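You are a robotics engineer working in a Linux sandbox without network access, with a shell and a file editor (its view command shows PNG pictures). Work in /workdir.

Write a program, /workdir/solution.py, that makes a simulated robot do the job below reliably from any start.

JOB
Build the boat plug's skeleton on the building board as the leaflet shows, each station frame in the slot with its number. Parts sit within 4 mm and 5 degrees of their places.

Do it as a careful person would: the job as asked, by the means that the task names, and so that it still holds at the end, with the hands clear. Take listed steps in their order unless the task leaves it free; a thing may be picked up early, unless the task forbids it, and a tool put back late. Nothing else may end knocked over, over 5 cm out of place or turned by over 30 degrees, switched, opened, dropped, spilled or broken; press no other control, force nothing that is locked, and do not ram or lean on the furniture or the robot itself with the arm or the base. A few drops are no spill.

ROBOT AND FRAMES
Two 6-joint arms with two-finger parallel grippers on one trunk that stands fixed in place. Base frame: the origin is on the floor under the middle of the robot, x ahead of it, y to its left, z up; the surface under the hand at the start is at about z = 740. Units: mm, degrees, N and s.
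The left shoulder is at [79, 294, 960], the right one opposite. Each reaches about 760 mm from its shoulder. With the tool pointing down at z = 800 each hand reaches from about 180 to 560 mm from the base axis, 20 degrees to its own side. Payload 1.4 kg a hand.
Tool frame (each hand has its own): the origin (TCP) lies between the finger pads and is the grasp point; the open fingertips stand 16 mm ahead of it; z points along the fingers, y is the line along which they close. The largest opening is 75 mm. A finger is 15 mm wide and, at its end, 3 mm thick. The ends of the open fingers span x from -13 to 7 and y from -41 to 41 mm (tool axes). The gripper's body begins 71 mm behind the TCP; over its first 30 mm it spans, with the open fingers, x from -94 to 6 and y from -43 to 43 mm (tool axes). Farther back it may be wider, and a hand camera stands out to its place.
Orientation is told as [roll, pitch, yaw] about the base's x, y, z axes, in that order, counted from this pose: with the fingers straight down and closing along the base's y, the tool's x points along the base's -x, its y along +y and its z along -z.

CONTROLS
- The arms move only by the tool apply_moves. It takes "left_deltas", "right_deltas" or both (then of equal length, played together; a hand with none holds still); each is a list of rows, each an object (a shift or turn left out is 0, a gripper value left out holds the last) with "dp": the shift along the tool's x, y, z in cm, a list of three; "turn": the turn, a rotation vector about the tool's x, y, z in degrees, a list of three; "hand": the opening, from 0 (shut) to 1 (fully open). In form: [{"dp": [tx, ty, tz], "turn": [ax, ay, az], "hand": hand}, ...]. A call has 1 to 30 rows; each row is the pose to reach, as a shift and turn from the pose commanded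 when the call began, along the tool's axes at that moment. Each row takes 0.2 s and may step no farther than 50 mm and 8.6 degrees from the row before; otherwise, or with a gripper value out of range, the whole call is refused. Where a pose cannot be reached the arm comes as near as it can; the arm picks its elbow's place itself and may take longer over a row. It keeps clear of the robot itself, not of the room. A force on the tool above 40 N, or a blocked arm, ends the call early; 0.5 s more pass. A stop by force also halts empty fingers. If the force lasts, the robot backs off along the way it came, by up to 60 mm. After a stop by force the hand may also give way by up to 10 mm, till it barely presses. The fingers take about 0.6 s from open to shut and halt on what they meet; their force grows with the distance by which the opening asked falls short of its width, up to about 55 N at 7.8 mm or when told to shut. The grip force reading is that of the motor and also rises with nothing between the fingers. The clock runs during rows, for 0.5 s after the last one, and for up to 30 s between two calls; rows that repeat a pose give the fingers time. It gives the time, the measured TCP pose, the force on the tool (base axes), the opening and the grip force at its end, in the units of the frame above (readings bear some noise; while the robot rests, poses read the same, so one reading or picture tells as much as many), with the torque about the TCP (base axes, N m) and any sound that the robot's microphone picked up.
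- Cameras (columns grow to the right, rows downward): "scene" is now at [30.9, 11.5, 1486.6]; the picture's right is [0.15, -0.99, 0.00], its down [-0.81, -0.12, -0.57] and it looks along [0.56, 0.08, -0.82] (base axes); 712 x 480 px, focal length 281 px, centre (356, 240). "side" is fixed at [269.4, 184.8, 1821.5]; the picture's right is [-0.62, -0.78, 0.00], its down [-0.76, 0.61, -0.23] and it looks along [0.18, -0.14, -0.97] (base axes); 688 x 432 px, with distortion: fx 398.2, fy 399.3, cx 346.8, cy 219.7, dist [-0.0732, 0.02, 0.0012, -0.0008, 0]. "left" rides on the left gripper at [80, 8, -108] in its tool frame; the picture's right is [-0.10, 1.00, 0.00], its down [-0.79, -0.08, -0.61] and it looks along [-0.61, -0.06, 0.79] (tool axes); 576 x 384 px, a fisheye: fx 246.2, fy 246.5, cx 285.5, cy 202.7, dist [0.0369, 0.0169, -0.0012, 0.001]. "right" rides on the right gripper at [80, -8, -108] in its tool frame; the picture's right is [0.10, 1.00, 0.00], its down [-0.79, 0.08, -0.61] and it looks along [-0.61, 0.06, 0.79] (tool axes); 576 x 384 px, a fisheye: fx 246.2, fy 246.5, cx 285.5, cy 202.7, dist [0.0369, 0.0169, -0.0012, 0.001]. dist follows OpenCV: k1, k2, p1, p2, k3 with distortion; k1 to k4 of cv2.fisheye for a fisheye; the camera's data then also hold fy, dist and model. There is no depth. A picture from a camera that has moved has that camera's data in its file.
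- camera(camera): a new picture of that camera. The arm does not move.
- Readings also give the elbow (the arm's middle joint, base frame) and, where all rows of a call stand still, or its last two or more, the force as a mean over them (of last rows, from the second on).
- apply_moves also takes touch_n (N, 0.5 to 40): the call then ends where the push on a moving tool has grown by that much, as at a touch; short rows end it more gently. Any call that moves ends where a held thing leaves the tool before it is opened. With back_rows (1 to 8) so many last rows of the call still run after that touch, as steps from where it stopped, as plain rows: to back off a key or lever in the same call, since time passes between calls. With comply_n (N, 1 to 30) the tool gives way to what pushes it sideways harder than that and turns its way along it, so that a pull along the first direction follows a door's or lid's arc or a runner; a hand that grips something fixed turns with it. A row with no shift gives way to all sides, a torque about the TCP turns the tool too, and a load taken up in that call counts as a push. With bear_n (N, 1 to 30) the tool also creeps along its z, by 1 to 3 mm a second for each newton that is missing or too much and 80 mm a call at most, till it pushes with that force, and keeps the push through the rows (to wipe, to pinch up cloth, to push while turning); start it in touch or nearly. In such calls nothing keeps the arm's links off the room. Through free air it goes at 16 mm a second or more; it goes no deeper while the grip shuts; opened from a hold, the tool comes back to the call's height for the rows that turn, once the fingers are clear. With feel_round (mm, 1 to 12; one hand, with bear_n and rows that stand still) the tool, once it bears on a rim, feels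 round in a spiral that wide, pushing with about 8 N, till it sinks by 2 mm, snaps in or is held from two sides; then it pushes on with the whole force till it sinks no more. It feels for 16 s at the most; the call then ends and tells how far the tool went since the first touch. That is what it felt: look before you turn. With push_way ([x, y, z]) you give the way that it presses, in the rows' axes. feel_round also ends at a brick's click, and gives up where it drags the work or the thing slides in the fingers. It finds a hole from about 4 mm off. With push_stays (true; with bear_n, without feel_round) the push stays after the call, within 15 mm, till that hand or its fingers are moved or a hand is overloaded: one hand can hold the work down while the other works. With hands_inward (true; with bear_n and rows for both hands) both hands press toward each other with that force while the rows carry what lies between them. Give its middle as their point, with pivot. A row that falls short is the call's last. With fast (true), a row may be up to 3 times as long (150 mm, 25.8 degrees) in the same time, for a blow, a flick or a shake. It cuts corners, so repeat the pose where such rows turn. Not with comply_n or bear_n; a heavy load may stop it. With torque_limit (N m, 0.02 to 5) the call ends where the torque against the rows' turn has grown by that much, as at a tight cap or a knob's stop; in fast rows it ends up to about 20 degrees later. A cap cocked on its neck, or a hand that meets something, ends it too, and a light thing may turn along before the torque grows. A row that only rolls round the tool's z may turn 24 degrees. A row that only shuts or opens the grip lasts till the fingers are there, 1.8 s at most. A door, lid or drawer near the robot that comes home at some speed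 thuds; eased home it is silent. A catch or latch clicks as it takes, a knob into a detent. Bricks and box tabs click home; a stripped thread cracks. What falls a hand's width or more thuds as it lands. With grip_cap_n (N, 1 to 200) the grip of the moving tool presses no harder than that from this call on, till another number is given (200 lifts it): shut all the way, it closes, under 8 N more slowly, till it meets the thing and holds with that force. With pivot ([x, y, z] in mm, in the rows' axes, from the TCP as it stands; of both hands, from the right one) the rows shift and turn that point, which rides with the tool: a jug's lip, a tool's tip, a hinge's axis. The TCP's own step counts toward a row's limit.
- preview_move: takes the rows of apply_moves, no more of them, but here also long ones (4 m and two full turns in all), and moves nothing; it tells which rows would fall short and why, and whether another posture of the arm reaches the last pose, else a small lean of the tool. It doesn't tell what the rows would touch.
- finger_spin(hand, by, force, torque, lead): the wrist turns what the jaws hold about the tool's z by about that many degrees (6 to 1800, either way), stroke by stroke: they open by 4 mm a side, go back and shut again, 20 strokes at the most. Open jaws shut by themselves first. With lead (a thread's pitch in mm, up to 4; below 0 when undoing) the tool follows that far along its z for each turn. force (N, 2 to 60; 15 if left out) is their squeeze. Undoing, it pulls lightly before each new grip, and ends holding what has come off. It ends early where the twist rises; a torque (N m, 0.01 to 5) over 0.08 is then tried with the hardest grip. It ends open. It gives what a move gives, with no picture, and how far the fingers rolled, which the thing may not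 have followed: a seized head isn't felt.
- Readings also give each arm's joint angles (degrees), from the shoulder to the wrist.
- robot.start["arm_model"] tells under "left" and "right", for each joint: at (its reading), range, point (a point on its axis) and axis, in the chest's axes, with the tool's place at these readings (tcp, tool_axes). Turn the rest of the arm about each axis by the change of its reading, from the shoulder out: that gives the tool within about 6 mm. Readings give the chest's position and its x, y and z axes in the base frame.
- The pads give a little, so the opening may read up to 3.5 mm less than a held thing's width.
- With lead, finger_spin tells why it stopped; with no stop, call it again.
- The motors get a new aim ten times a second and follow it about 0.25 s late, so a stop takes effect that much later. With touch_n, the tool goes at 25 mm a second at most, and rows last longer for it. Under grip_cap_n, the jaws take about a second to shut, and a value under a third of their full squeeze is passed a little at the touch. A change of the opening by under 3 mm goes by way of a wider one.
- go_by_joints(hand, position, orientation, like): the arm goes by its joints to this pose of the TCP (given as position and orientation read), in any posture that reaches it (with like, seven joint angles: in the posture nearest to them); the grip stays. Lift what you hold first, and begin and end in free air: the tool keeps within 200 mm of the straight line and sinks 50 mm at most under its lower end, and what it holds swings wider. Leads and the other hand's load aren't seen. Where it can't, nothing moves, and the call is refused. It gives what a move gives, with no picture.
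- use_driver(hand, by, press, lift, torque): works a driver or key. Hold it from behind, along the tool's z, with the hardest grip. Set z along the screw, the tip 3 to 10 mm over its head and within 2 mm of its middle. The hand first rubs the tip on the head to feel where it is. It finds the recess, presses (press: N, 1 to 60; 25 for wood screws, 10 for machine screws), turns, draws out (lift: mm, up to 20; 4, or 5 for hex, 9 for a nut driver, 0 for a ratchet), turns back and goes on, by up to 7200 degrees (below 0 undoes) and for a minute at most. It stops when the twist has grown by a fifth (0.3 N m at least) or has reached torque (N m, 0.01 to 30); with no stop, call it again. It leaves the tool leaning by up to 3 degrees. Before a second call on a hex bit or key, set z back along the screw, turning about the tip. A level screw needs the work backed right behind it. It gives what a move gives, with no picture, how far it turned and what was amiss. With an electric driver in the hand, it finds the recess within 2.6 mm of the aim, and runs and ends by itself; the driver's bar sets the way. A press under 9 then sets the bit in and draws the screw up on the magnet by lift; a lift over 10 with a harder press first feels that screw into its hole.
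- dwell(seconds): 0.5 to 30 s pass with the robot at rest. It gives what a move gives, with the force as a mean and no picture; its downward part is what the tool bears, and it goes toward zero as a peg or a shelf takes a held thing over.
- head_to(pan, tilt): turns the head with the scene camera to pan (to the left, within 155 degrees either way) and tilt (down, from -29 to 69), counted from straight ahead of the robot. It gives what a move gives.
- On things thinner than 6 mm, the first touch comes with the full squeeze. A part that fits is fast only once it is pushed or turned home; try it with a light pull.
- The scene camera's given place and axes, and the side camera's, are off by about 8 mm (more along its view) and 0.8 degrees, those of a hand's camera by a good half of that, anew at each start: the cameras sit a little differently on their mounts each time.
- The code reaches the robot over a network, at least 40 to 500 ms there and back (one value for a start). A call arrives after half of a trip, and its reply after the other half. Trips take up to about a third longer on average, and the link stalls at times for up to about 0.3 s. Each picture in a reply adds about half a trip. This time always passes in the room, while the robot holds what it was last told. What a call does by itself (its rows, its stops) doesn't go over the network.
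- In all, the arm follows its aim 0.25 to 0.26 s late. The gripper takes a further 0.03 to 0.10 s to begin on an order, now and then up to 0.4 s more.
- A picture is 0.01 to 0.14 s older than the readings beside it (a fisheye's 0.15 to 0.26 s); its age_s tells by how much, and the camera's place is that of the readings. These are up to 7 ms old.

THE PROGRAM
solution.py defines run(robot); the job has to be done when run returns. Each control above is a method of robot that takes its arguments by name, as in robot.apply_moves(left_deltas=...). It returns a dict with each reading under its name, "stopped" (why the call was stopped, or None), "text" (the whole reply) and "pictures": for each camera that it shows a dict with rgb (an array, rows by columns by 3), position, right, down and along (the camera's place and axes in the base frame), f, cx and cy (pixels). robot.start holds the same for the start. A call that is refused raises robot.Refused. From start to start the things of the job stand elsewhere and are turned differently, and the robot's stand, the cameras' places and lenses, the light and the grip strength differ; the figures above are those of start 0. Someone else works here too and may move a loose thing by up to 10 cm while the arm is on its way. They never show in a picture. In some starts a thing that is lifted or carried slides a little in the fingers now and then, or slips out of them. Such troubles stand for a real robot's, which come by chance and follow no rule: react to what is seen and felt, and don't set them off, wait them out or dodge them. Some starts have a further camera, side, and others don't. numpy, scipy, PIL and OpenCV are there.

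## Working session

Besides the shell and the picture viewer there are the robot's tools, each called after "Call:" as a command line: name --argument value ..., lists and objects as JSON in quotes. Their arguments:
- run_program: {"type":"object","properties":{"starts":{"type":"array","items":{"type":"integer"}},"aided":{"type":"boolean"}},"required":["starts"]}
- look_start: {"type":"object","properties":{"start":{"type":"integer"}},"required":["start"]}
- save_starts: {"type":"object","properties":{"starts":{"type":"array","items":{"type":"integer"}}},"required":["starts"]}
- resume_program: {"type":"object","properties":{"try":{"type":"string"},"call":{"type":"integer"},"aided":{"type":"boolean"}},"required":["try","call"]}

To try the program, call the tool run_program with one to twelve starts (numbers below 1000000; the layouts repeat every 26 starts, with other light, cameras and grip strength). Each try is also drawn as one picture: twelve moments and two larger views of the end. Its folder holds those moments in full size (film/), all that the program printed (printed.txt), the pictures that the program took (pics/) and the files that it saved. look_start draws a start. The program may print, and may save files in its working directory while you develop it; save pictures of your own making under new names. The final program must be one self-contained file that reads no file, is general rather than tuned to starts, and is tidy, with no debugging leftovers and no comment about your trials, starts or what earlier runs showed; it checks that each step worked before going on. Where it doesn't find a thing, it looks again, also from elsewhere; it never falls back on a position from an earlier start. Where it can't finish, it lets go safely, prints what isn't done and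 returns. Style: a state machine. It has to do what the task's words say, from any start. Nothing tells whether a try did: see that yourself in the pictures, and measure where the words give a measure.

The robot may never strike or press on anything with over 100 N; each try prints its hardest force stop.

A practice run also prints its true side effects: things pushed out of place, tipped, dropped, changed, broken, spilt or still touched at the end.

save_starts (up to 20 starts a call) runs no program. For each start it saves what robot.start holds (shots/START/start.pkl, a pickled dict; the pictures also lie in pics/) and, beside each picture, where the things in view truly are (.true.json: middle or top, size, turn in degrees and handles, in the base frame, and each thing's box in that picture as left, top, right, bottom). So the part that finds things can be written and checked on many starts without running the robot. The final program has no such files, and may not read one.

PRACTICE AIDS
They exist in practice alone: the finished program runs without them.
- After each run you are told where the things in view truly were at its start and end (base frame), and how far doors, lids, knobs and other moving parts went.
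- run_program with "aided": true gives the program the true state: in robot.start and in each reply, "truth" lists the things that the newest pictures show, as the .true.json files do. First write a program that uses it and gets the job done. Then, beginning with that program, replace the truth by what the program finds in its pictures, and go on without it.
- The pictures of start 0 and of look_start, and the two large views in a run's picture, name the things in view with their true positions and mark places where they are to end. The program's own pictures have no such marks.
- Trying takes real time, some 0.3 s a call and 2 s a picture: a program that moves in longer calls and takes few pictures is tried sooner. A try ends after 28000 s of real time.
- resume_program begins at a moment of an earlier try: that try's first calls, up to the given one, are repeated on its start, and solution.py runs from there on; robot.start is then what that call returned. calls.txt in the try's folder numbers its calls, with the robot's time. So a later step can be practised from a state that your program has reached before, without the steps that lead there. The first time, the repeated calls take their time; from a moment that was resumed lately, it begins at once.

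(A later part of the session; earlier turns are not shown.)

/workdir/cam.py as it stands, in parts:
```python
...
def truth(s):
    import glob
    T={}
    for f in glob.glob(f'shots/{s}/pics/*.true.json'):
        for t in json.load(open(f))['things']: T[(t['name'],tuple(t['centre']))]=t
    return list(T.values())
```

```bash
cd /workdir && cat mdl.py lib.py cam.py sv.py tab.py
```

```text
import pickle,json,glob
for f in ('a_geom','b_mesh','d_see'): exec(open(f'/workdir/src/{f}.py').read())
import explore as ex
np.set_printoptions(precision=2,suppress=True,linewidth=200)
def board(p):
    z=(p['z1'],p['z2']); W=p['rw']; ch=p['ch']
    S=[box((p['bx0'],p['bx1']),(p['by0'],p['by1']),(0,p['z1']),'pine'),box((-W+1,W-1),(p['ry0']+1,p['ry1']-1),(1,p['z1']+.05),'pit')]
    holes=[(p['bowy'],p['bowl'],p['boww'])]+[((k-2.5)*54,p['sl'],p['sw']) for k in range(6)]+[(p['sty'],p['stl'],p['stw'])]
    y=p['ry0']
    for c,l,w in holes:
        S+=[box((-W,W),(y,c-l/2),z,'pine'),box((-W,-w/2),(c-l/2,c+l/2),z,'pine'),box((w/2,W),(c-l/2,c+l/2),z,'pine')]; y=c+l/2
    return S+[box((-W,W),(y,p['ry1']),z,'pine')]
P=dict(z1=14,z2=30,rw=42,ch=0,bx0=-86,bx1=62,by0=-236,by1=230,ry0=-219,ry1=213,bowy=-185,bowl=35,boww=29,sl=13,sw=61,sty=183.5,stl=31,stw=49)
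def draw(pic,outs,sc=2,rot180=True):
    im=cv2.resize(pic.rgb,None,fx=sc,fy=sc,interpolation=cv2.INTER_CUBIC); im=(255*(im/255.)**.8).astype(np.uint8)
    for o,T in outs:
        px=o.pixels(T); f,w=o.match(T,2.); m=np.abs(o.misses(T,f))
        for q,a,b in zip(px,w,m):
            c=(255,0,255) if a<.3 or b>1.5 else (0,0,255) if b<.6 else (255,255,0)
            x,y=np.round((q+.5)*sc-.5).astype(int); im[y:y+2,x:x+2]=c
    return im[::-1,::-1].copy() if rot180 and pic.fisheye else im
def tile(ims,cols,f='v/a.png'):
    h=max(i.shape[0] for i in ims);w=max(i.shape[1] for i in ims)
    M=np.zeros((h*((len(ims)+cols-1)//cols),w*cols,3),np.uint8)
    for k,i in enumerate(ims): M[h*(k//cols):h*(k//cols)+i.shape[0],w*(k%cols):w*(k%cols)+i.shape[1]]=i
    cv2.imwrite(f,M[...,::-1])
FING=[]
def gn(o,T,reach,prior=None,it=3):
    f,w=o.match(T,reach)
    for _ in range(it):
        r=o.misses(T,f); J=np.array([(o.misses(nudged(T,e*.01),f)-r)/.01 for e in np.eye(6)]).T
        W=w/(1+(r/(.3*reach))**2)**2
        H=J.T@(J*W[:,None])+np.eye(6)*.05
        T=nudged(T,-np.linalg.solve(H,J.T@(W*r)))
    return T,float(np.mean(w*np.exp(-.5*(r/.7)**2)))
def coarse(pic,bodies,T,others,up,R=36):
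    o=Outline(pic,bodies,T,others,up,6)
    g=np.arange(-R,R+1,3.);sh=np.stack(np.meshgrid(g,g),-1).reshape(-1,2); C=[]
    mid=carry(T,o.points).mean(0); ax=unit(mid)
    for roll in (-6,-3,0,3,6):
      for s in (.94,1,1.06):
        T1=pose(mid*(s-1),ax*roll)@T; px=o.pixels(T1)
        sc=o.response(px[:,None]+sh,1.8).mean(0); k=sc.argmax(); C.append((sc[k],T1,px+sh[k]))
    res=[]
    for sc,T1,px in sorted(C,key=lambda c:-c[0])[:3]:
        Rr=Rotation.align_vectors(pic.rays(px),unit(carry(T1,o.points)))[0].as_matrix(); T1=pose((0,0,0),Rr)@T1
        for reach in (8,6,4,3): T1,q=gn(o,T1,reach)
        o2=Outline(pic,bodies,T1,others,up)
        for reach in (3,2,2): T1,q=gn(o2,T1,reach)
        res.append((q,T1,o2))
    return max(res,key=lambda r:r[0])
def ba(build,P,free,views,reaches=(5,3,2,2,1.5),posew=.05,others=None,pw={},verbose=True,spacing=3):
    """build(P,view)->[(solids,pose)]; views: list of dict(pic,T)"""
    P=dict(P); P0=dict(P)
    def verts(P,v): return [carry(B,Shape_v(s)) for s,B in build(P,v)]
    for reach in reaches:
        nf=len(free); H=np.zeros((nf+6*len(views),)*2); g=np.zeros(len(H)); qs=[];cache={}
        for k,v in enumerate(views):
            key=v.get('key',0)
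            if key not in cache:
                cache[key]=([(Shape(s),B) for s,B in build(P,v)],verts(P,v),[verts({**P,n:P[n]+.01},v) for n in free])
            bodies,V0,dV=cache[key]; T=v['T']
            o=Outline(v['pic'],bodies,T,v.get('others',[]),T[:3,2]*v.get('up',1),spacing); v['o']=o
            f,w=o.match(T,reach); r=o.misses(T,f); W=w/(1+(r/(.35*reach))**2)**2
            J=np.zeros((len(r),nf+6)); src=o.source; b=src[:,0].astype(int); off=np.r_[0,np.cumsum([len(x) for x in V0])][b]
            i,j,s=src[:,1].astype(int)+off,src[:,2].astype(int)+off,src[:,3:]
            def res(V):
                V=np.concatenate(V); return (v['pic'].project(carry(T,V[i]*(1-s)+V[j]*s))*o.normals).sum(1)
            r0=res(V0)
            for n in range(nf): J[:,n]=(res(dV[n])-r0)/.01
            for n in range(6): J[:,nf+n]=(o.misses(nudged(T,np.eye(6)[n]*.01),f)-r)/.01
            ix=np.r_[np.arange(nf),nf+6*v.get('share',k)+np.arange(6)]; H[nf+6*k+np.arange(6),nf+6*k+np.arange(6)]+=1e-6
            H[np.ix_(ix,ix)]+=J.T@(J*W[:,None]); g[ix]+=J.T@(W*r); qs.append(np.mean(w*np.exp(-.5*(r/.7)**2)))
            H[ix[nf:],ix[nf:]]+=v.get('w',posew)
            if 'T0' in v:
                ww=(1.0/np.array(v['sd']))**2; H[ix[nf:],ix[nf:]]+=ww; g[ix[nf:]]+=ww*between(v['T0'],T)
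        for n,a in enumerate(free): H[n,n]+=pw.get(a,.05)+.2; g[n]+=pw.get(a,.05)*(P[a]-P0[a])
        d=-np.linalg.solve(H,g)
        for n,a in enumerate(free): P[a]+=d[n]
        for k,v in enumerate(views): k=v.get('share',k); v['T']=nudged(v['T'],d[nf+6*k:nf+6*k+6])
    sd=np.sqrt(np.diag(np.linalg.inv(H)))*.5
    if verbose: print('q',np.round(qs,2)); print(' '.join(f'{a}={P[a]:.2f}({sd[n]:.2f})' for n,a in enumerate(free)))
    return P
def Shape_v(solids):
    out=[]
    for rings,c in solids:
        rings=np.array(rings,float); area=np.cross(rings[0],np.roll(rings[0],-1,0)).sum(0)
        if area@(rings[1]-rings[0]).mean(0)<0: rings=rings[:,::-1]
        out.append(rings.reshape(-1,3))
    return np.concatenate(out)

def mount(h): return pose(*ex.camtool(h))
from mdl import *
exec(open('/workdir/src/e_arm.py').read())
I4=np.eye(4)
PB=pickle.load(open('/workdir/Pboard.pkl','rb')); BOARD=Shape(board(PB))
def calib_run(L,W,extra=[],verbose=True):
    """returns views with T (board in camera)"""
    C={h:Calibration(SIDES[h],mount(h)) for h in SIDES}; V={}
    for rep in (0,1):
      for i,l in enumerate(L):
        h=l['cam']
        if h not in SIDES: continue
        c=C[h]; pic=Picture(l['pic']); q=joints_for(c.side,read_pose(l['read'],h))[0]; c.arrive(q)
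        F,Bd=gripper_shapes(round(l['read'][h+'_width'],1))
        if c.cov[19,19]>1:
            s=lambda x:inv(c.mount(x)); g,J,S=c.expect(s); f=Fit(pic,[(F,I4)],g,S,[(Bd,g)],np.zeros(3),2)
            if f.score>.5: c.learn(s,J,S,f)
            if verbose: print('fingers',h,f.score,c.state[19:])
        m=inv(c.mount()); oth=[(F,m),(Bd,m)]
        s=lambda x:inv(c.camera(q,x))@W; g,J,S=c.expect(s); f=Fit(pic,[(BOARD,I4)]+extra,g,S,oth,g[:3,2])
        if f.score>.55 and f.count>60: c.learn(s,J,S,f)
        T=s(c.state); V[i]=dict(pic=pic,T=T,T0=T,others=oth,sd=np.sqrt(np.diag(c.expect(s)[2])),h=h,i=i)
        if verbose and rep==0: print(i,f.count,round(f.score,2),between(inv(g),inv(f.pose)))
    return V,C
def rect(v,o,u,w,ur,wr,sc,grid=10):
    a=np.arange(ur[0],ur[1],1/sc);b=np.arange(wr[1],wr[0],-1/sc)
    P=np.array(o,float)+a[None,:,None]*np.array(u,float)+b[:,None,None]*np.array(w,float)
    m=v['pic'].project(carry(v['T'],P)).astype(np.float32)
    im=cv2.remap(v['pic'].rgb,m,None,cv2.INTER_CUBIC); im=(255*(im/255.)**.6).astype(np.uint8); o=im.copy()
    for g in range(int(np.ceil(ur[0]/grid))*grid,int(ur[1]),grid):
        x=int(round((g-ur[0])*sc));cv2.line(o,(x,0),(x,im.shape[0]),(0,255,255) if g%(5*grid)==0 else (0,0,255))
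    for g in range(int(np.ceil(wr[0]/grid))*grid,int(wr[1]),grid):
        y=int(round((wr[1]-g)*sc));cv2.line(o,(0,y),(im.shape[1],y),(0,255,255) if g%(5*grid)==0 else (0,0,255))
    im=cv2.addWeighted(im,.7,o,.3,0)
    for g in range(int(np.ceil(ur[0]/grid/2))*grid*2,int(ur[1]),grid*2): cv2.putText(im,str(g),(int((g-ur[0])*sc)-8,12),0,.45,(255,255,0))
    for g in range(int(np.ceil(wr[0]/grid/2))*grid*2,int(wr[1]),grid*2): cv2.putText(im,str(g),(0,int((wr[1]-g)*sc)+4),0,.45,(255,255,0))
    return im
import numpy as np, cv2, pickle, json
from explore import *
class Cam:
    def __init__(s,pic):
        s.rgb=np.asarray(pic['rgb']); s.h,s.w=s.rgb.shape[:2]
        s.f=np.array([pic['f'],pic.get('fy',pic['f'])]); s.c=np.array([pic['cx'],pic['cy']])-OFF
        s.model=pic.get('model'); s.k=np.array(pic.get('dist',[0]*5),float)
        U,_,V=np.linalg.svd(np.array([pic['right'],pic['down'],pic['along']]).T)
        s.T=np.eye(4); s.T[:3,:3]=U@V; s.T[:3,3]=pic['position']
    def proj(s,P):
        x,y,z=P[...,0],P[...,1],P[...,2];k=s.k
        if s.model=='fisheye':
            r=np.hypot(x,y)+1e-9; t=np.arctan2(r,z); t2=np.minimum(t*t,2.5)
            g=t*(1+t2*(k[0]+t2*(k[1]+t2*(k[2]+t2*k[3]))))/r; u,v=x*g,y*g
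        else:
            z=np.maximum(z,1e-3);u,v=x/z,y/z; r2=np.minimum(u*u+v*v,2.5); g=1+r2*(k[0]+r2*(k[1]+r2*k[4]))
            u,v=u*g+2*k[2]*u*v+k[3]*(r2+2*u*u),v*g+k[2]*(r2+2*v*v)+2*k[3]*u*v
        return np.stack([u,v],-1)*s.f+s.c
    def pix(s,P,T=None):
        T=s.T if T is None else T
        return s.proj((np.asarray(P,float)-T[:3,3])@T[:3,:3])
    def ray(s,uv):
        a=(np.asarray(uv,float)-s.c)/s.f;k=s.k
        if s.model=='fisheye':
            d=np.linalg.norm(a,axis=-1)+1e-9;t=d.copy()
            for _ in range(8):
                t2=t*t;t=d/(1+t2*(k[0]+t2*(k[1]+t2*(k[2]+t2*k[3]))))
            return np.concatenate([a*(np.sin(t)/d)[...,None],np.cos(t)[...,None]],-1)
        P=np.concatenate([a,np.ones(a.shape[:-1]+(1,))],-1)
        for _ in range(10): P[...,:2]+=a-(s.proj(P)-s.c)/s.f
        return P/np.linalg.norm(P,axis=-1,keepdims=True)
OFF=0.5
def rect(c,o,u,v,ur,vr_,sc,T=None,grid=10):
    """picture of plane o+a*u+b*v ; a to the right, b upward"""
    a=np.arange(ur[0],ur[1],1/sc);b=np.arange(vr_[1],vr_[0],-1/sc)
    P=np.array(o,float)+a[None,:,None]*np.array(u,float)+b[:,None,None]*np.array(v,float)
    m=c.pix(P,T).astype(np.float32)
    im=cv2.remap(c.rgb,m[...,0],m[...,1],cv2.INTER_CUBIC)
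    im=(255*(im/255.)**.75).astype(np.uint8)
    if grid:
        o=im.copy()
        for g in range(int(np.ceil(ur[0]/grid))*grid,int(ur[1]),grid):
            x=int(round((g-ur[0])*sc));cv2.line(o,(x,0),(x,im.shape[0]),(0,255,255) if g%(5*grid)==0 else (0,0,255))
        for g in range(int(np.ceil(vr_[0]/grid))*grid,int(vr_[1]),grid):
            y=int(round((vr_[1]-g)*sc));cv2.line(o,(0,y),(im.shape[1],y),(0,255,255) if g%(5*grid)==0 else (0,0,255))
        im=cv2.addWeighted(im,.75,o,.25,0)
        for g in range(int(np.ceil(ur[0]/grid/2))*grid*2,int(ur[1]),grid*2): cv2.putText(im,str(g),(int((g-ur[0])*sc)-8,10),0,.35,(255,255,0))
        for g in range(int(np.ceil(vr_[0]/grid/2))*grid*2,int(vr_[1]),grid*2): cv2.putText(im,str(g),(0,int((vr_[1]-g)*sc)+4),0,.35,(255,255,0))
    return im
def save(im,f='v/a.png'): cv2.imwrite(f,im[...,::-1])
def start(s): return pickle.load(open(f'shots/{s}/start.pkl','rb'))
def truth(s):
    import glob
    T={}
    for f in glob.glob(f'shots/{s}/pics/*.true.json'):
        for t in json.load(open(f))['things']: T[(t['name'],tuple(t['centre']))]=t
    return list(T.values())
import sys,pickle,numpy as np
from PIL import Image,ImageDraw
run=sys.argv[1]; cols=int(sys.argv[2]); sc=float(sys.argv[3]); idx=[int(a) for a in sys.argv[4:]]
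L=pickle.load(open(run+'/log.pkl','rb'))
ims=[]
for i in idx:
    im=Image.fromarray(np.asarray(L[i]['pic']['rgb']))
    if L[i]['cam'] in('left','right'): im=im.rotate(180).crop((40,50,536,384))
    im=im.resize((int(im.width*sc),int(im.height*sc)),Image.LANCZOS); ImageDraw.Draw(im).text((4,4),str(i),fill='yellow'); ims.append(im)
w=max(i.width for i in ims);h=max(i.height for i in ims)
M=Image.new('RGB',(w*cols,h*((len(ims)+cols-1)//cols)))
for k,i in enumerate(ims): M.paste(i,(w*(k%cols),h*(k//cols)))
M.save('v/a.png')
import json,glob,pickle
for s in range(26):
    T={}
    for f in glob.glob(f'shots/{s}/pics/*.true.json'):
        for t in json.load(open(f))['things']:
            T[(t['name'],tuple(t['centre']))]=t
    d=pickle.load(open(f'shots/{s}/start.pkl','rb'))
    print('start',s,list(d['pictures']),d['left_position'],d['right_position'],d['head pan, tilt'],d['chest position'])
    fr=sorted([(t['centre'][1],t['name'].split()[0],t['centre'][0],t['yaw']) for t in T.values() if 'frame' in t['name']])
    print('   ',fr)
    print('   ',[(t['name'].split()[-1][:4] if 'block' not in t['name'] else t['name'][:5],[int(x) for x in t['centre'][:2]],int(t['yaw'])) for k,t in sorted(T.items()) if 'frame' not in t['name']])
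```

```bash
cd /workdir && cat explore.py && cat solution.py | tail -40 && ls runs runs/* | head -100 && cat shots/0/pics/000_scene.true.json | head -60
```

```text
import numpy as np, pickle, time, math
from scipy.spatial.transform import Rotation as Rot
R0=np.diag([-1.,1,-1])
def ori(rpy): return Rot.from_euler('xyz',rpy,degrees=True).as_matrix()@R0
def rv(v): return Rot.from_rotvec(np.radians(v)).as_matrix()
def vr(R): return np.degrees(Rot.from_matrix(R).as_rotvec())
def ik(h,p,R):
    s=1 if h=='left' else -1
    W=np.asarray(p,float)-R@np.array([44,0,166.3])-np.array([60,300*s,960])
    a=math.atan2(W[1],W[0]); r=math.hypot(W[0],W[1])
    M=rv([0,0,-math.degrees(a)])@R@R0
    b=math.asin(-np.clip(M[1,2],-1,1)); th=math.atan2(M[0,2],M[2,2]); c=math.atan2(M[1,0],M[1,1])
    x=r+74*math.sin(th)-20; z=W[2]+74*math.cos(th)
    L1,L2=264,math.hypot(245,60); D=math.hypot(x,z)
    if D>L1+L2 or D<60: return None,-abs(D-L1-L2)-10
    el=math.acos((D*D-L1*L1-L2*L2)/(2*L1*L2))
    q2=math.atan2(x,z)-math.atan2(L2*math.sin(el),L1+L2*math.cos(el))
    q4=math.degrees(el+math.atan2(60,245)); q2=math.degrees(q2)
    q5=math.degrees(th)-q2-q4+180
    q=np.array([-s*math.degrees(a),q2,q4,q5,90+s*math.degrees(b),s*math.degrees(c)])
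    lo=np.array([-148,-88,23.8,-88,2,-118]);hi=np.array([173,118,160,88,178,118])
    return q,min((q-lo).min(),(hi-q).min())
def fk(h,q):
    s=1 if h=='left' else -1
    A=rv([0,0,-s*q[0]]); p=np.array([60,300*s,960.])+A@[20,0,0]
    A=A@rv([0,q[1],0]); p=p+A@[0,0,264]
    A=A@rv([0,q[2]-90,0]); p=p+A@[245,0,60]
    A=A@rv([0,q[3]-90,0]); p=p+A@[0,0,-74]
    A=A@rv([s*(q[4]-90),0,0])@rv([0,0,s*q[5]])@R0
    return p+A@[44,0,166.3],A
def camtool(h):
    s=1 if h=='left' else -1
    M=np.array([[-.1*s,.995,0],[-.79,-.08*s,-.61],[-.61,-.06*s,.79]]).T
    U,_,V=np.linalg.svd(M); return np.array([80,8*s,-108.]),U@V
def view(h,at,az,el,dist,off=18):
    """tool pose that looks at `at` travelling along azimuth az, elevation el (down)"""
    d=rv([0,0,az])@rv([0,el,0])@[1,0,0]; c=np.array(at)-dist*d
    pc,Rc=camtool(h); best=None
    for roll in range(-90,91,10):
        right=rv(d*roll)@rv([0,0,az])@[0,1,0]
        C=np.array([right,np.cross(d,right),d]).T@rv([-off,0,0])
        R=C@Rc.T; p=c-R@pc
        q,m=ik(h,p,R)
        sc=min(m,8)*20-abs(roll)
        if best is None or sc>best[0]: best=(sc,p,R,m,roll)
    return best[1:]
class X:
    def __init__(s,robot):
        s.r=robot; s.last=robot.start; s.log=[]
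        s.cmd={h:s.pose(h) for h in('left','right')}
    def pose(s,h): return np.array(s.last[h+'_position']),ori(s.last[h+'_orientation'])
    def q(s,h): return np.delete(s.last[h+'_joint angles'],2)
    def send(s,h,poses,hand=None,**k):
        for i in range(0,len(poses),30):
            p0,Ra=s.cmd[h]; part=poses[i:i+30]
            rows=[dict(dp=list(Ra.T@(p-p0)/10),turn=list(vr(Ra.T@R))) for p,R in part]
            if hand is not None:
                for r in rows: r['hand']=hand
            s.last=s.r.apply_moves(**{h+'_deltas':rows},**k); s.cmd[h]=part[-1]
            if s.last['stopped']: print('STOP',s.last['text']); s.cmd[h]=s.pose(h); return
    def path(s,h,a,b,joint=True):
        if joint:
            qa,qb=ik(h,*a)[0],ik(h,*b)[0]
            for n in range(1,200):
                P=[fk(h,qa+(qb-qa)*i/n) for i in range(n+1)]
                if all(np.linalg.norm(u[0]-v[0])<45 and np.linalg.norm(vr(u[1].T@v[1]))<8 for u,v in zip(P,P[1:])): return P[1:]
        w=vr(a[1].T@b[1]); n=int(max(1,np.ceil(np.linalg.norm(b[0]-a[0])/40),np.ceil(np.linalg.norm(w)/8)))
        return [(a[0]+(b[0]-a[0])*i/n,a[1]@rv(w*i/n)) for i in range(1,n+1)]
    def go(s,h,p,R,hand=None,joint=True,via=(),**k):
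        P=[];a=s.cmd[h]
        for b in list(via)+[(np.array(p,float),R)]:
            P+=s.path(h,a,b,joint); a=b
        s.send(h,P+[P[-1]]*2,hand,**k)
        print(h,'want',np.round(p,1),'got',s.last[h+'_position'],'dq',np.round(s.q(h)-ik(h,p,R)[0],1),s.last[h+'_ft_force'],s.last['t'])
    def cam(s,c,tag=''):
        r=s.r.camera(camera=c)
        s.log.append(dict(tag=tag,cam=c,pic=dict(r['pictures'][c]),read={k:v for k,v in s.last.items() if k!='pictures'},truth=r.get('truth')))
        return r
    def save(s): pickle.dump(s.log,open('log.pkl','wb'))
        P=[];a=s.cmd[h]
        for b in list(via)+[(np.array(p,float),R)]:
            P+=s.path(h,a,b,joint); a=b
        s.send(h,P+[P[-1]]*2,hand,**k)
        print(h,'want',np.round(p,1),'got',s.last[h+'_position'],'dq',np.round(s.q(h)-ik(h,p,R)[0],1),s.last[h+'_ft_force'],s.last['t'])
    def cam(s,c,tag=''):
        r=s.r.camera(camera=c)
        s.log.append(dict(tag=tag,cam=c,pic=dict(r['pictures'][c]),read={k:v for k,v in s.last.items() if k!='pictures'},truth=r.get('truth')))
        return r
    def save(s): pickle.dump(s.log,open('log.pkl','wb'))
def run(robot):
    x=X(robot); rng=np.random.default_rng(1); F=[]
    for h,s in (('left',1),('right',-1)):
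        p,R=np.array([480,120.*s,860]),ori([0,-25,0]); x.go(h,p,R); q=ik(h,p,R)[0]
        for a in list(np.arange(0,2.01,.25))+list(np.arange(1.75,-2.01,-.25))+list(np.arange(-1.75,2.01,.25)):
            x.send(h,[fk(h,q+a*np.array([1,-1,1,1,1,1]))]); F.append((h,a,ik(h,*x.pose(h))[0]-q,x.last[h+'_ft_force']))
        x.go(h,[300,300*s,950],ori([0,0,0]))
    pickle.dump(F,open('fr.pkl','wb'))
    if robot.start['left_position'][0]<300: return
    for h,s in (('left',1),('right',-1)):
        p,R=np.array([400,200.*s,900]),ori([0,5,-20*s]); x.go(h,p,R)
        for w in (0,.16,.4,.7,1):
            x.send(h,[(p,R)]*4,hand=w); x.cam(h,'finger'); print(w,x.last[h+'_width'],x.last[h+'_gripper_force'])
        x.go(h,[300,300*s,950],ori([0,0,0]))
    x.go('right',[330,-90,1000],ori([0,0,0]))
    p,R,m,roll=view('left',[350,-90,1060],-85,20,290,off=12); print(m); x.go('left',p,R); x.cam('left','side')
    x.go('right',[330,-70,1000],ori([0,0,80])); x.cam('left','front')
    x.go('right',[380,-140,1000],ori([0,0,-70])); x.cam('left','back')
    x.go('right',[300,-300,950],ori([0,0,0]))
    for v in [('left',[427,100,760],0,40,180),('left',[427,20,760],-20,40,180),('left',[369,80,750],0,75,200),('left',[369,0,750],-10,80,220),('left',[441,438,761],60,45,180),('left',[441,438,761],-60,40,180),('left',[371,304,773],75,40,190),('left',[371,304,773],-75,40,190),
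              ('right',[427,-80,760],0,40,180),('right',[369,-80,750],0,75,200),('right',[279,-297,773],90,45,190),('right',[279,-297,773],-80,45,190),('right',[279,-297,773],20,80,200),('right',[279,-297,773],115,35,190),('right',[366,-382,767],40,40,180)]:
        h=v[0]
        if h=='right' and x.cmd['left'][0][0]!=300: x.go('left',[300,350,950],ori([0,0,0]),via=[(x.cmd['left'][0]+[0,0,70],x.cmd['left'][1])])
        p,R,m,roll=view(*v); a=x.cmd[h]
        via=[(np.array([max(q[0]-15,330),q[1],max(q[2],895)]),Q) for q,Q in (a,(p,R))]
        via=[w for w in via if ik(h,*w)[1]>0]
        x.go(h,p,R,via=via)
        if np.linalg.norm(x.pose(h)[0]-p)>15: print(x.last['text'][:400]); x.cmd[h]=x.pose(h)
        x.cam(h,v)
    x.save()
runs:
002_start1
004_start1
005_start3
006_start13
007_start13
008_start0
008_start9

runs/002_start1:
pics

runs/004_start1:
calls.txt
film
film.png
log.pkl
pics
printed.txt
solution.py

runs/005_start3:
calls.txt
film
film.png
log.pkl
pics
printed.txt
solution.py

runs/006_start13:
calls.txt
film
film.png
pics
printed.txt
solution.py

runs/007_start13:
calls.txt
film
film.png
log.pkl
pics
printed.txt
solution.py

runs/008_start0:
calls.txt
film
film.png
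fr.pkl
log.pkl
pics
printed.txt
solution.py

runs/008_start9:
calls.txt
film
film.png
fr.pkl
pics
printed.txt
solution.py
{"time_s": 0.0, "things": [{"name": "first station frame", "centre": [540.0, -345.0, 782.0], "size": [12.0, 134.0, 67.0], "yaw": -90.0, "tilt": 0, "foot_top_z": [749.0, 816.0], "box": [495, 232, 510, 273]}, {"name": "second station frame", "centre": [540.0, 295.0, 786.0], "size": [12.0, 150.0, 74.0], "yaw": -90.0, "tilt": 0, "foot_top_z": [749.0, 823.0], "box": [286, 231, 297, 246]}, {"name": "third station frame", "centre": [540.0, -395.0, 789.0], "size": [12.0, 155.0, 81.0], "yaw": -90.0, "tilt": 0, "foot_top_z": [749.0, 830.0], "box": [511, 230, 531, 279]}, {"name": "fourth station frame", "centre": [540.0, 395.0, 789.0], "size": [12.0, 150.0, 81.0], "yaw": -90.0, "tilt": 0, "foot_top_z": [749.0, 830.0], "box": [254, 200, 270, 241]}, {"name": "fifth station frame", "centre": [540.0, -295.0, 788.0], "size": [12.0, 133.0, 77.0], "yaw": -90.0, "tilt": 0, "foot_top_z": [749.0, 826.0], "box": [479, 229, 493, 271]}, {"name": "sixth station frame", "centre": [540.0, 345.0, 784.0], "size": [12.0, 105.0, 71.0], "yaw": -90.0, "tilt": 0, "foot_top_z": [749.0, 820.0]}, {"name": "stern block", "centre": [371.0, 304.0, 773.0], "size": [30.0, 114.0, 67.0], "yaw": 173.0, "tilt": 0, "foot_top_z": [740.0, 807.0], "box": [256, 260, 295, 283]}, {"name": "bow block", "centre": [279.0, -297.0, 773.0], "size": [50.0, 74.0, 67.0], "yaw": -154.0, "tilt": 0, "foot_top_z": [740.0, 807.0], "box": [474, 321, 504, 349]}, {"name": "curved stringer", "centre": [369.0, 0.0, 747.0], "size": [330.0, 38.0, 14.0], "yaw": -90.0, "tilt": 0, "foot_top_z": [740.0, 754.0], "box": [322, 282, 439, 307]}, {"name": "curved stringer", "centre": [305.0, -2.0, 747.0], "size": [330.0, 38.0, 14.0],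 "yaw": -91.0, "tilt": 0, "foot_top_z": [740.0, 754.0], "box": [318, 302, 440, 331]}, {"name": "keel fin", "centre": [366.0, -382.0, 767.0], "size": [72.0, 12.0, 55.0], "yaw": -58.0, "tilt": 0, "foot_top_z": [740.0, 795.0], "box": [505, 302, 533, 320]}, {"name": "rudder", "centre": [441.0, 438.0, 761.0], "size": [38.0, 12.0, 42.0], "yaw": -173.0, "tilt": 0, "foot_top_z": [740.0, 782.0], "box": [238, 238, 248, 256]}, {"name": "keel batten", "centre": [427.0, 29.0, 760.0], "size": [333.0, 12.0, 40.0], "yaw": 93.0, "tilt": 0, "foot_top_z": [740.0, 780.0], "box": [317, 264, 429, 280]}]}
```

View /workdir/start0/pics/000_scene.png

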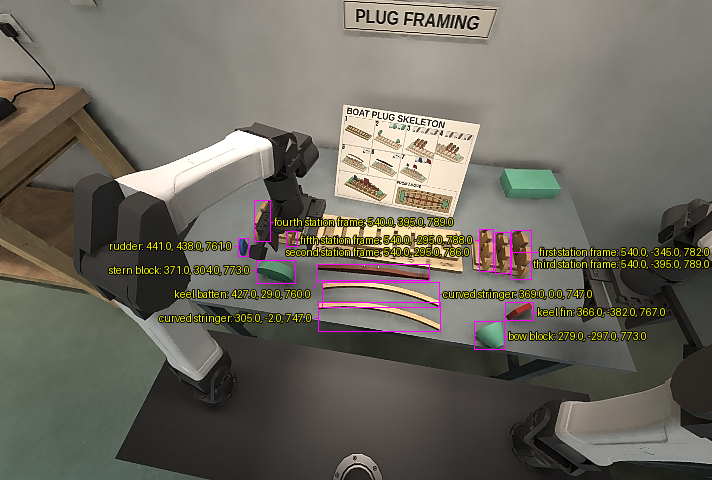

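```bash
cd /workdir && python sv.py runs/008_start0 3 1.0 13 14 21 15 16 22 17 18 19 && cp v/a.png v/b.png && python sv.py runs/008_start0 3 1.0 20 23 24 25 26 27 && cp v/a.png v/c.png && python sv.py runs/005_start3 3 1.0 11 12 13 14 15 24 25 26 27
```

```text
(no output)
```

View /workdir/v/b.png

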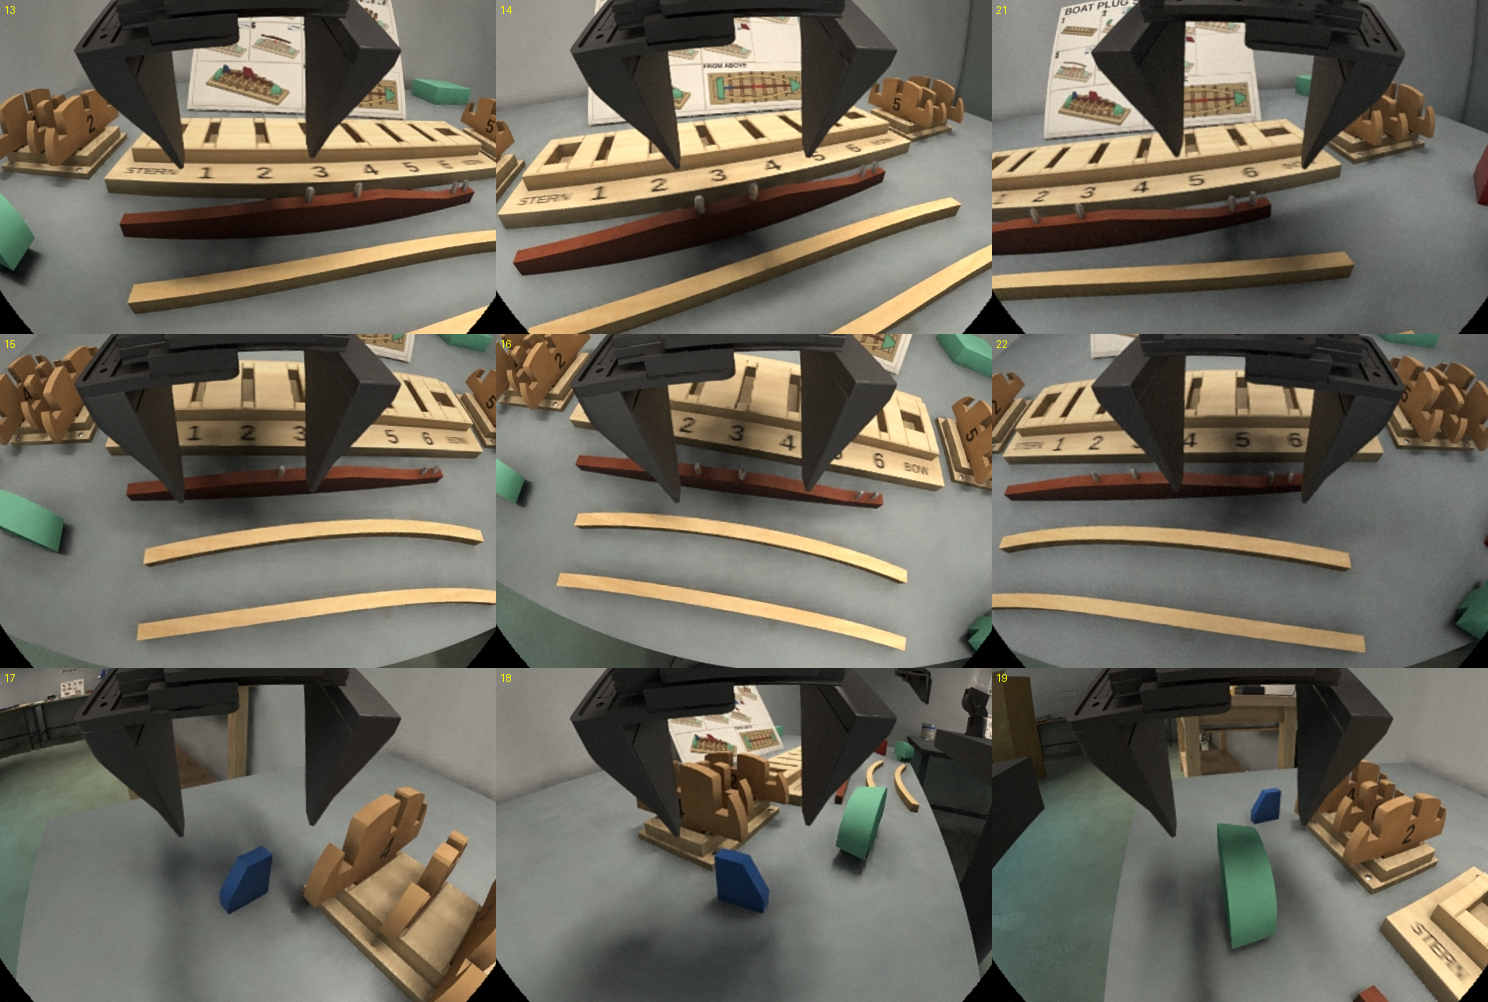

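View /workdir/v/c.png

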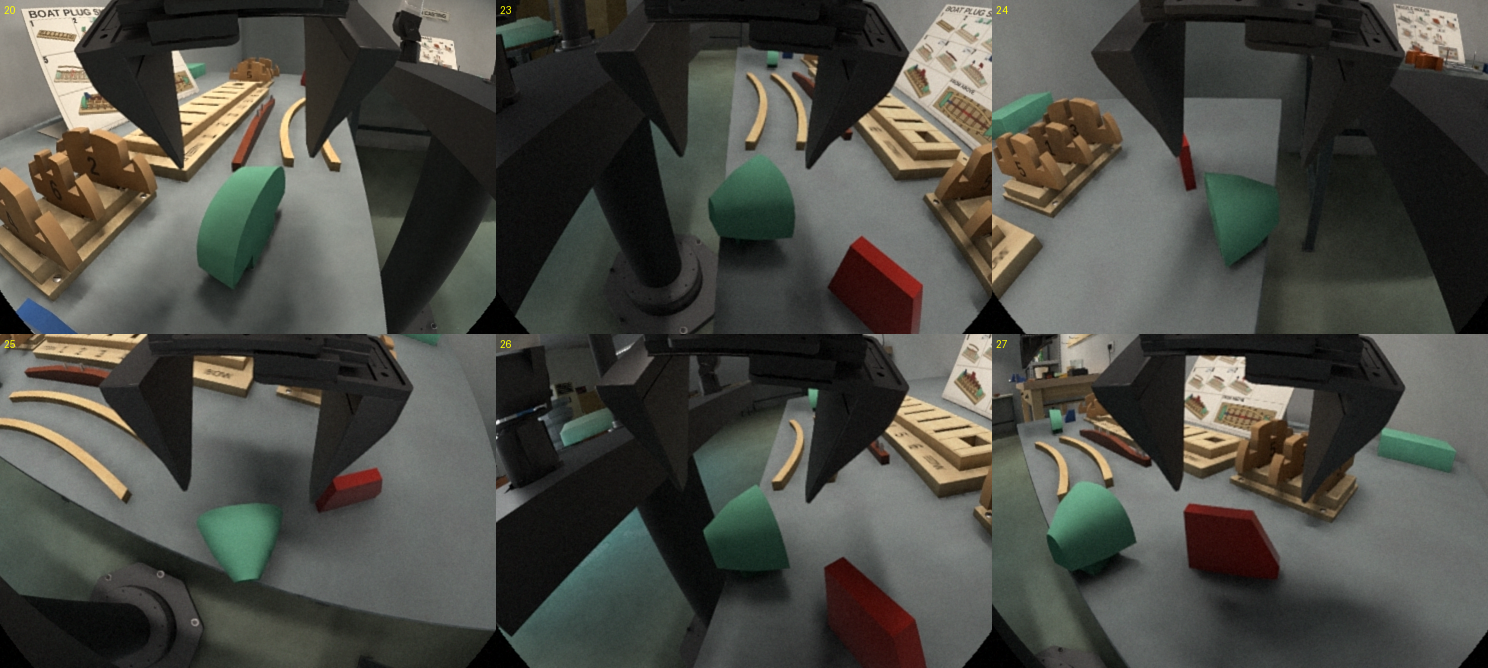

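View /workdir/v/a.png

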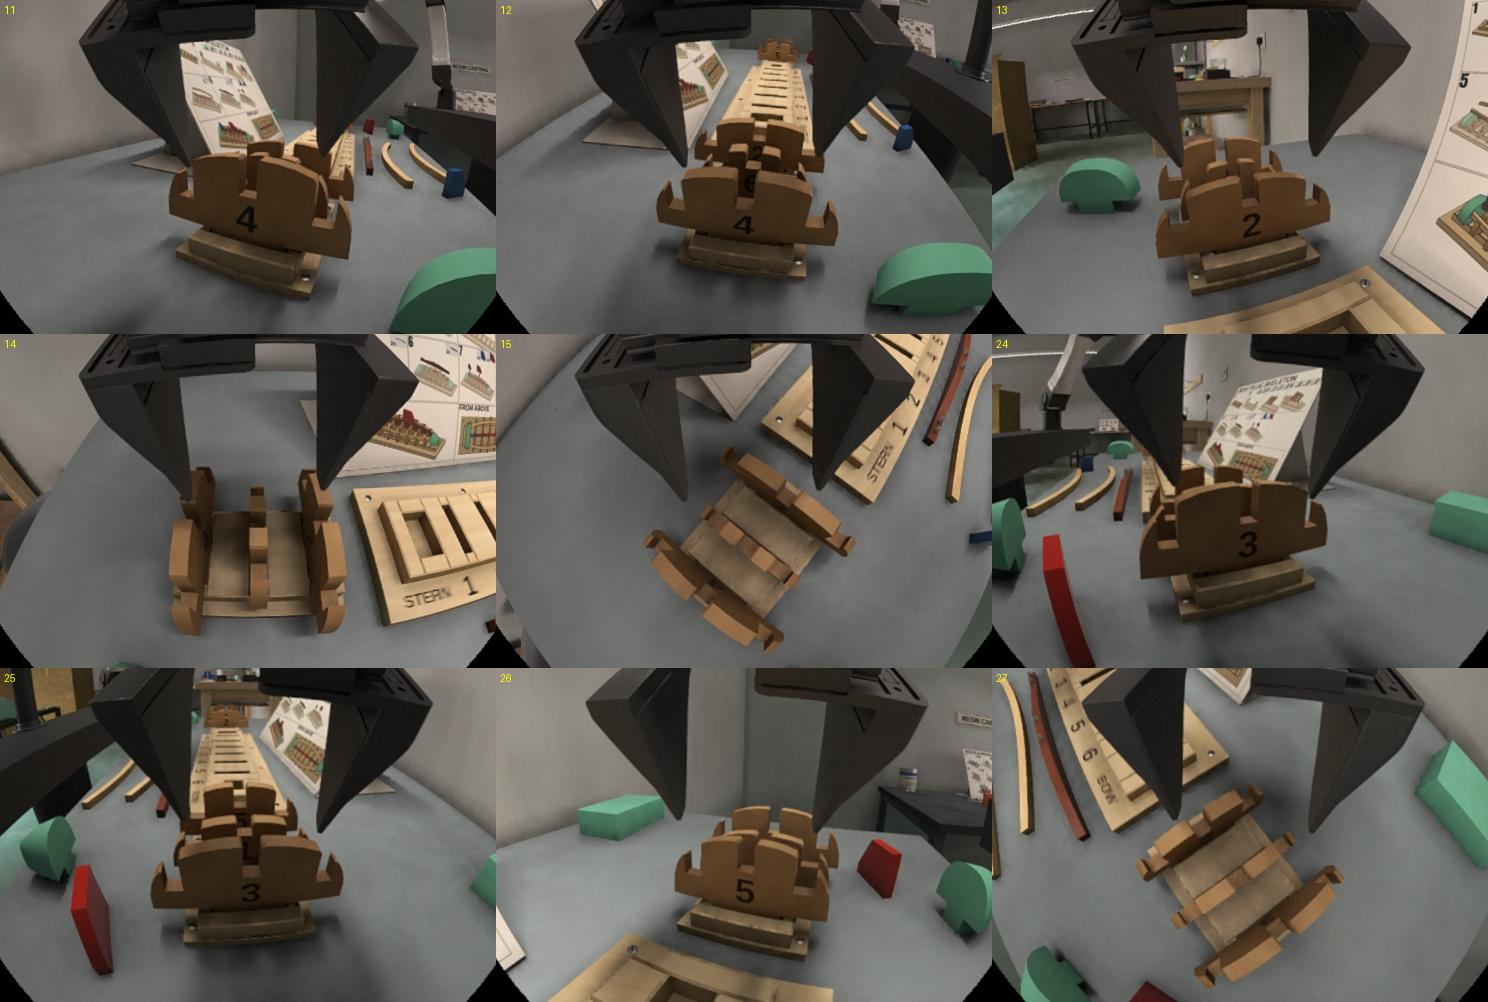

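```bash
cd /workdir && cat views.py; python -c "
import pickle
print(pickle.load(open('Pboard.pkl','rb')))
from cam import truth
for s in (3,0):
    for t in truth(s): print(s,t['name'],t['centre'],t['size'],t['yaw'],t['foot_top_z'],[k for k in t if k not in ('name','centre','size','yaw','foot_top_z','tilt','box')])
"; cat runs/008_start0/printed.txt | tail -20
```

```text
VIEWS=[('left',[665,130,920],5,20,190),('left',[675,30,920],5,20,190),('left',[680,-60,920],0,20,190),('left',[640,130,850],5,25,190),('left',[635,-30,790],0,35,195),
('left',[440,120,765],0,80,200),('left',[440,0,765],-20,80,200),('left',[440,120,765],0,45,200),('left',[440,100,765],-70,55,210),('left',[440,190,765],-70,65,190),
('left',[440,395,790],-65,25,190),('left',[440,395,790],-80,45,200),('left',[440,295,790],75,30,200),('left',[440,345,790],0,60,200),('left',[440,345,790],0,85,210),
('left',[279,439,773],60,30,190),('left',[279,439,773],10,40,180),('left',[279,439,773],30,75,200),('left',[203,176,760],-64,40,180),
('left',[333,60,760],0,35,170),('left',[280,0,750],-20,80,210),
('right',[440,-120,765],0,80,200),('right',[440,-190,765],70,65,190),('right',[440,-395,790],65,25,190),('right',[440,-395,790],80,45,200),('right',[440,-295,790],-75,30,200),('right',[440,-345,790],0,85,210),
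('right',[312,-415,767],10,38,170),('right',[218,-337,773],50,55,190),('right',[218,-337,773],0,70,190),('right',[218,-337,773],-60,50,180),('right',[333,-52,760],0,35,180),('right',[333,-160,760],0,35,170)]
{'z1': np.float64(11.648556695504817), 'z2': 28, 'rw': np.float64(41.96626710349185), 'ch': 0, 'bx0': np.float64(-75.08471011863587), 'bx1': np.float64(73.70676429804831), 'by0': np.float64(-234.20904775146488), 'by1': np.float64(234.61340474594886), 'ry0': np.float64(-219.14336593246068), 'ry1': np.float64(215.05196315139398), 'bowy': np.float64(-184.94847856154914), 'bowl': np.float64(34.62475483254701), 'boww': np.float64(28.58934925754354), 'sl': np.float64(12.65448650129689), 'sw': np.float64(60.47787745928747), 'sty': np.float64(183.06245341002145), 'stl': np.float64(30.78059589180359), 'stw': np.float64(50.55120129821045)}
3 first station frame [440.0, -345.0, 782.0] [12.0, 134.0, 67.0] -90.0 [749.0, 816.0] []
3 second station frame [440.0, 295.0, 786.0] [12.0, 150.0, 74.0] -90.0 [749.0, 823.0] []
3 third station frame [440.0, -395.0, 789.0] [12.0, 155.0, 81.0] -90.0 [749.0, 830.0] []
3 fourth station frame [440.0, 395.0, 789.0] [12.0, 150.0, 81.0] -90.0 [749.0, 830.0] []
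3 fifth station frame [440.0, -295.0, 788.0] [12.0, 133.0, 77.0] -90.0 [749.0, 826.0] []
3 sixth station frame [440.0, 345.0, 784.0] [12.0, 105.0, 71.0] -90.0 [749.0, 820.0] []
3 stern block [279.0, 439.0, 773.0] [30.0, 114.0, 67.0] 83.0 [740.0, 807.0] []
3 bow block [218.0, -337.0, 773.0] [50.0, 74.0, 67.0] -169.0 [740.0, 807.0] []
3 curved stringer [282.0, -3.0, 747.0] [330.0, 38.0, 14.0] -92.0 [740.0, 754.0] []
3 curved stringer [203.0, -24.0, 747.0] [330.0, 38.0, 14.0] -89.0 [740.0, 754.0] []
3 keel fin [312.0, -415.0, 767.0] [72.0, 12.0, 55.0] -70.0 [740.0, 795.0] []
3 rudder [203.0, 176.0, 761.0] [38.0, 12.0, 42.0] -154.0 [740.0, 782.0] []
3 keel batten [333.0, -52.0, 760.0] [333.0, 12.0, 40.0] -91.0 [740.0, 780.0] []
3 leaflet [657.0, 46.0, 873.0] [420.0, 193.0, 265.0] -85.0 [740.0, 1005.0] []
0 first station frame [540.0, -345.0, 782.0] [12.0, 134.0, 67.0] -90.0 [749.0, 816.0] []
0 second station frame [540.0, 295.0, 786.0] [12.0, 150.0, 74.0] -90.0 [749.0, 823.0] []
0 third station frame [540.0, -395.0, 789.0] [12.0, 155.0, 81.0] -90.0 [749.0, 830.0] []
0 fourth station frame [540.0, 395.0, 789.0] [12.0, 150.0, 81.0] -90.0 [749.0, 830.0] []
0 fifth station frame [540.0, -295.0, 788.0] [12.0, 133.0, 77.0] -90.0 [749.0, 826.0] []
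0 sixth station frame [540.0, 345.0, 784.0] [12.0, 105.0, 71.0] -90.0 [749.0, 820.0] []
0 stern block [371.0, 304.0, 773.0] [30.0, 114.0, 67.0] 173.0 [740.0, 807.0] []
0 bow block [279.0, -297.0, 773.0] [50.0, 74.0, 67.0] -154.0 [740.0, 807.0] []
0 curved stringer [369.0, 0.0, 747.0] [330.0, 38.0, 14.0] -90.0 [740.0, 754.0] []
0 curved stringer [305.0, -2.0, 747.0] [330.0, 38.0, 14.0] -91.0 [740.0, 754.0] []
0 keel fin [366.0, -382.0, 767.0] [72.0, 12.0, 55.0] -58.0 [740.0, 795.0] []
0 rudder [441.0, 438.0, 761.0] [38.0, 12.0, 42.0] -173.0 [740.0, 782.0] []
0 keel batten [427.0, 29.0, 760.0] [333.0, 12.0, 40.0] 93.0 [740.0, 780.0] []
left want [300 350 950] got [301.7, 349.3, 948.8] dq [-0.   0.4 -0.1 -0.2 -0.5 -0.7] [-0.7, 1.1, -0.9] 173.7
right want [413.  -80.  823.1] got [401.3, -108.9, 824.6] dq [-1.4 -2.9  3.3  4.2  5.  13.2] [0.2, 0.9, 0.7] 176.6
t: 176.6
left_position: [301.8, 349.4, 949.0]
left_orientation: [-0.5, -0.1, -0.7]
left_ft_force: [-0.4, -0.2, -0.9]
left_mean force: [-0.3, 0.15, -0.63]
left_moment: [0.0, -0.02, -0.03]
left_width: 75.1
left_gripper_force: 0.0
left_joint angles: [-10.0, 4.4, 0.0, 107.1, 68.5, 89.5, -10.7]
left_elbow: [98.8, 307.0, 1223.2]
right_position: [401.3, -108.9, 824.6]
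right_orientation: [3.5, -29.7, -21.
right want [388.6 -80.  829. ] got [392.0, -80.8, 828.6] dq [ 0.  -0.  -0.1 -0.3  0.9  0.7] [-1.5, 0.7, 2.0] 179.9
right want [ 279.  -312.5  844.1] got [279.6, -313.9, 843.0] dq [ 0.4  0.3 -0.1 -0.5  0.8  1.4] [1.5, -0.3, 0.2] 184.8
right want [ 276.4 -281.8  844.1] got [275.2, -280.6, 842.5] dq [ 0.2  0.3  0.2 -0.2 -0.2  0. ] [1.8, -0.3, -0.1] 191.7
right want [ 303.8 -287.9  850. ] got [304.2, -288.9, 848.5] dq [ 0.1  0.3  0.  -0.3  0.8  1.1] [1.8, 0.0, 0.8] 196.8
right want [ 303.4 -317.6  838.4] got [303.8, -318.5, 838.4] dq [ 0.1 -0.3  0.  -0.4  0.4  0.9] [-0.9, 0.6, 0.8] 201.4
right want [ 355.3 -390.9  830.1] got [354.9, -392.3, 830.2] dq [-0.  -0.3  0.4 -0.5  0.5 -0.2] [-0.4, 0.6, -0.1] 205.5
```

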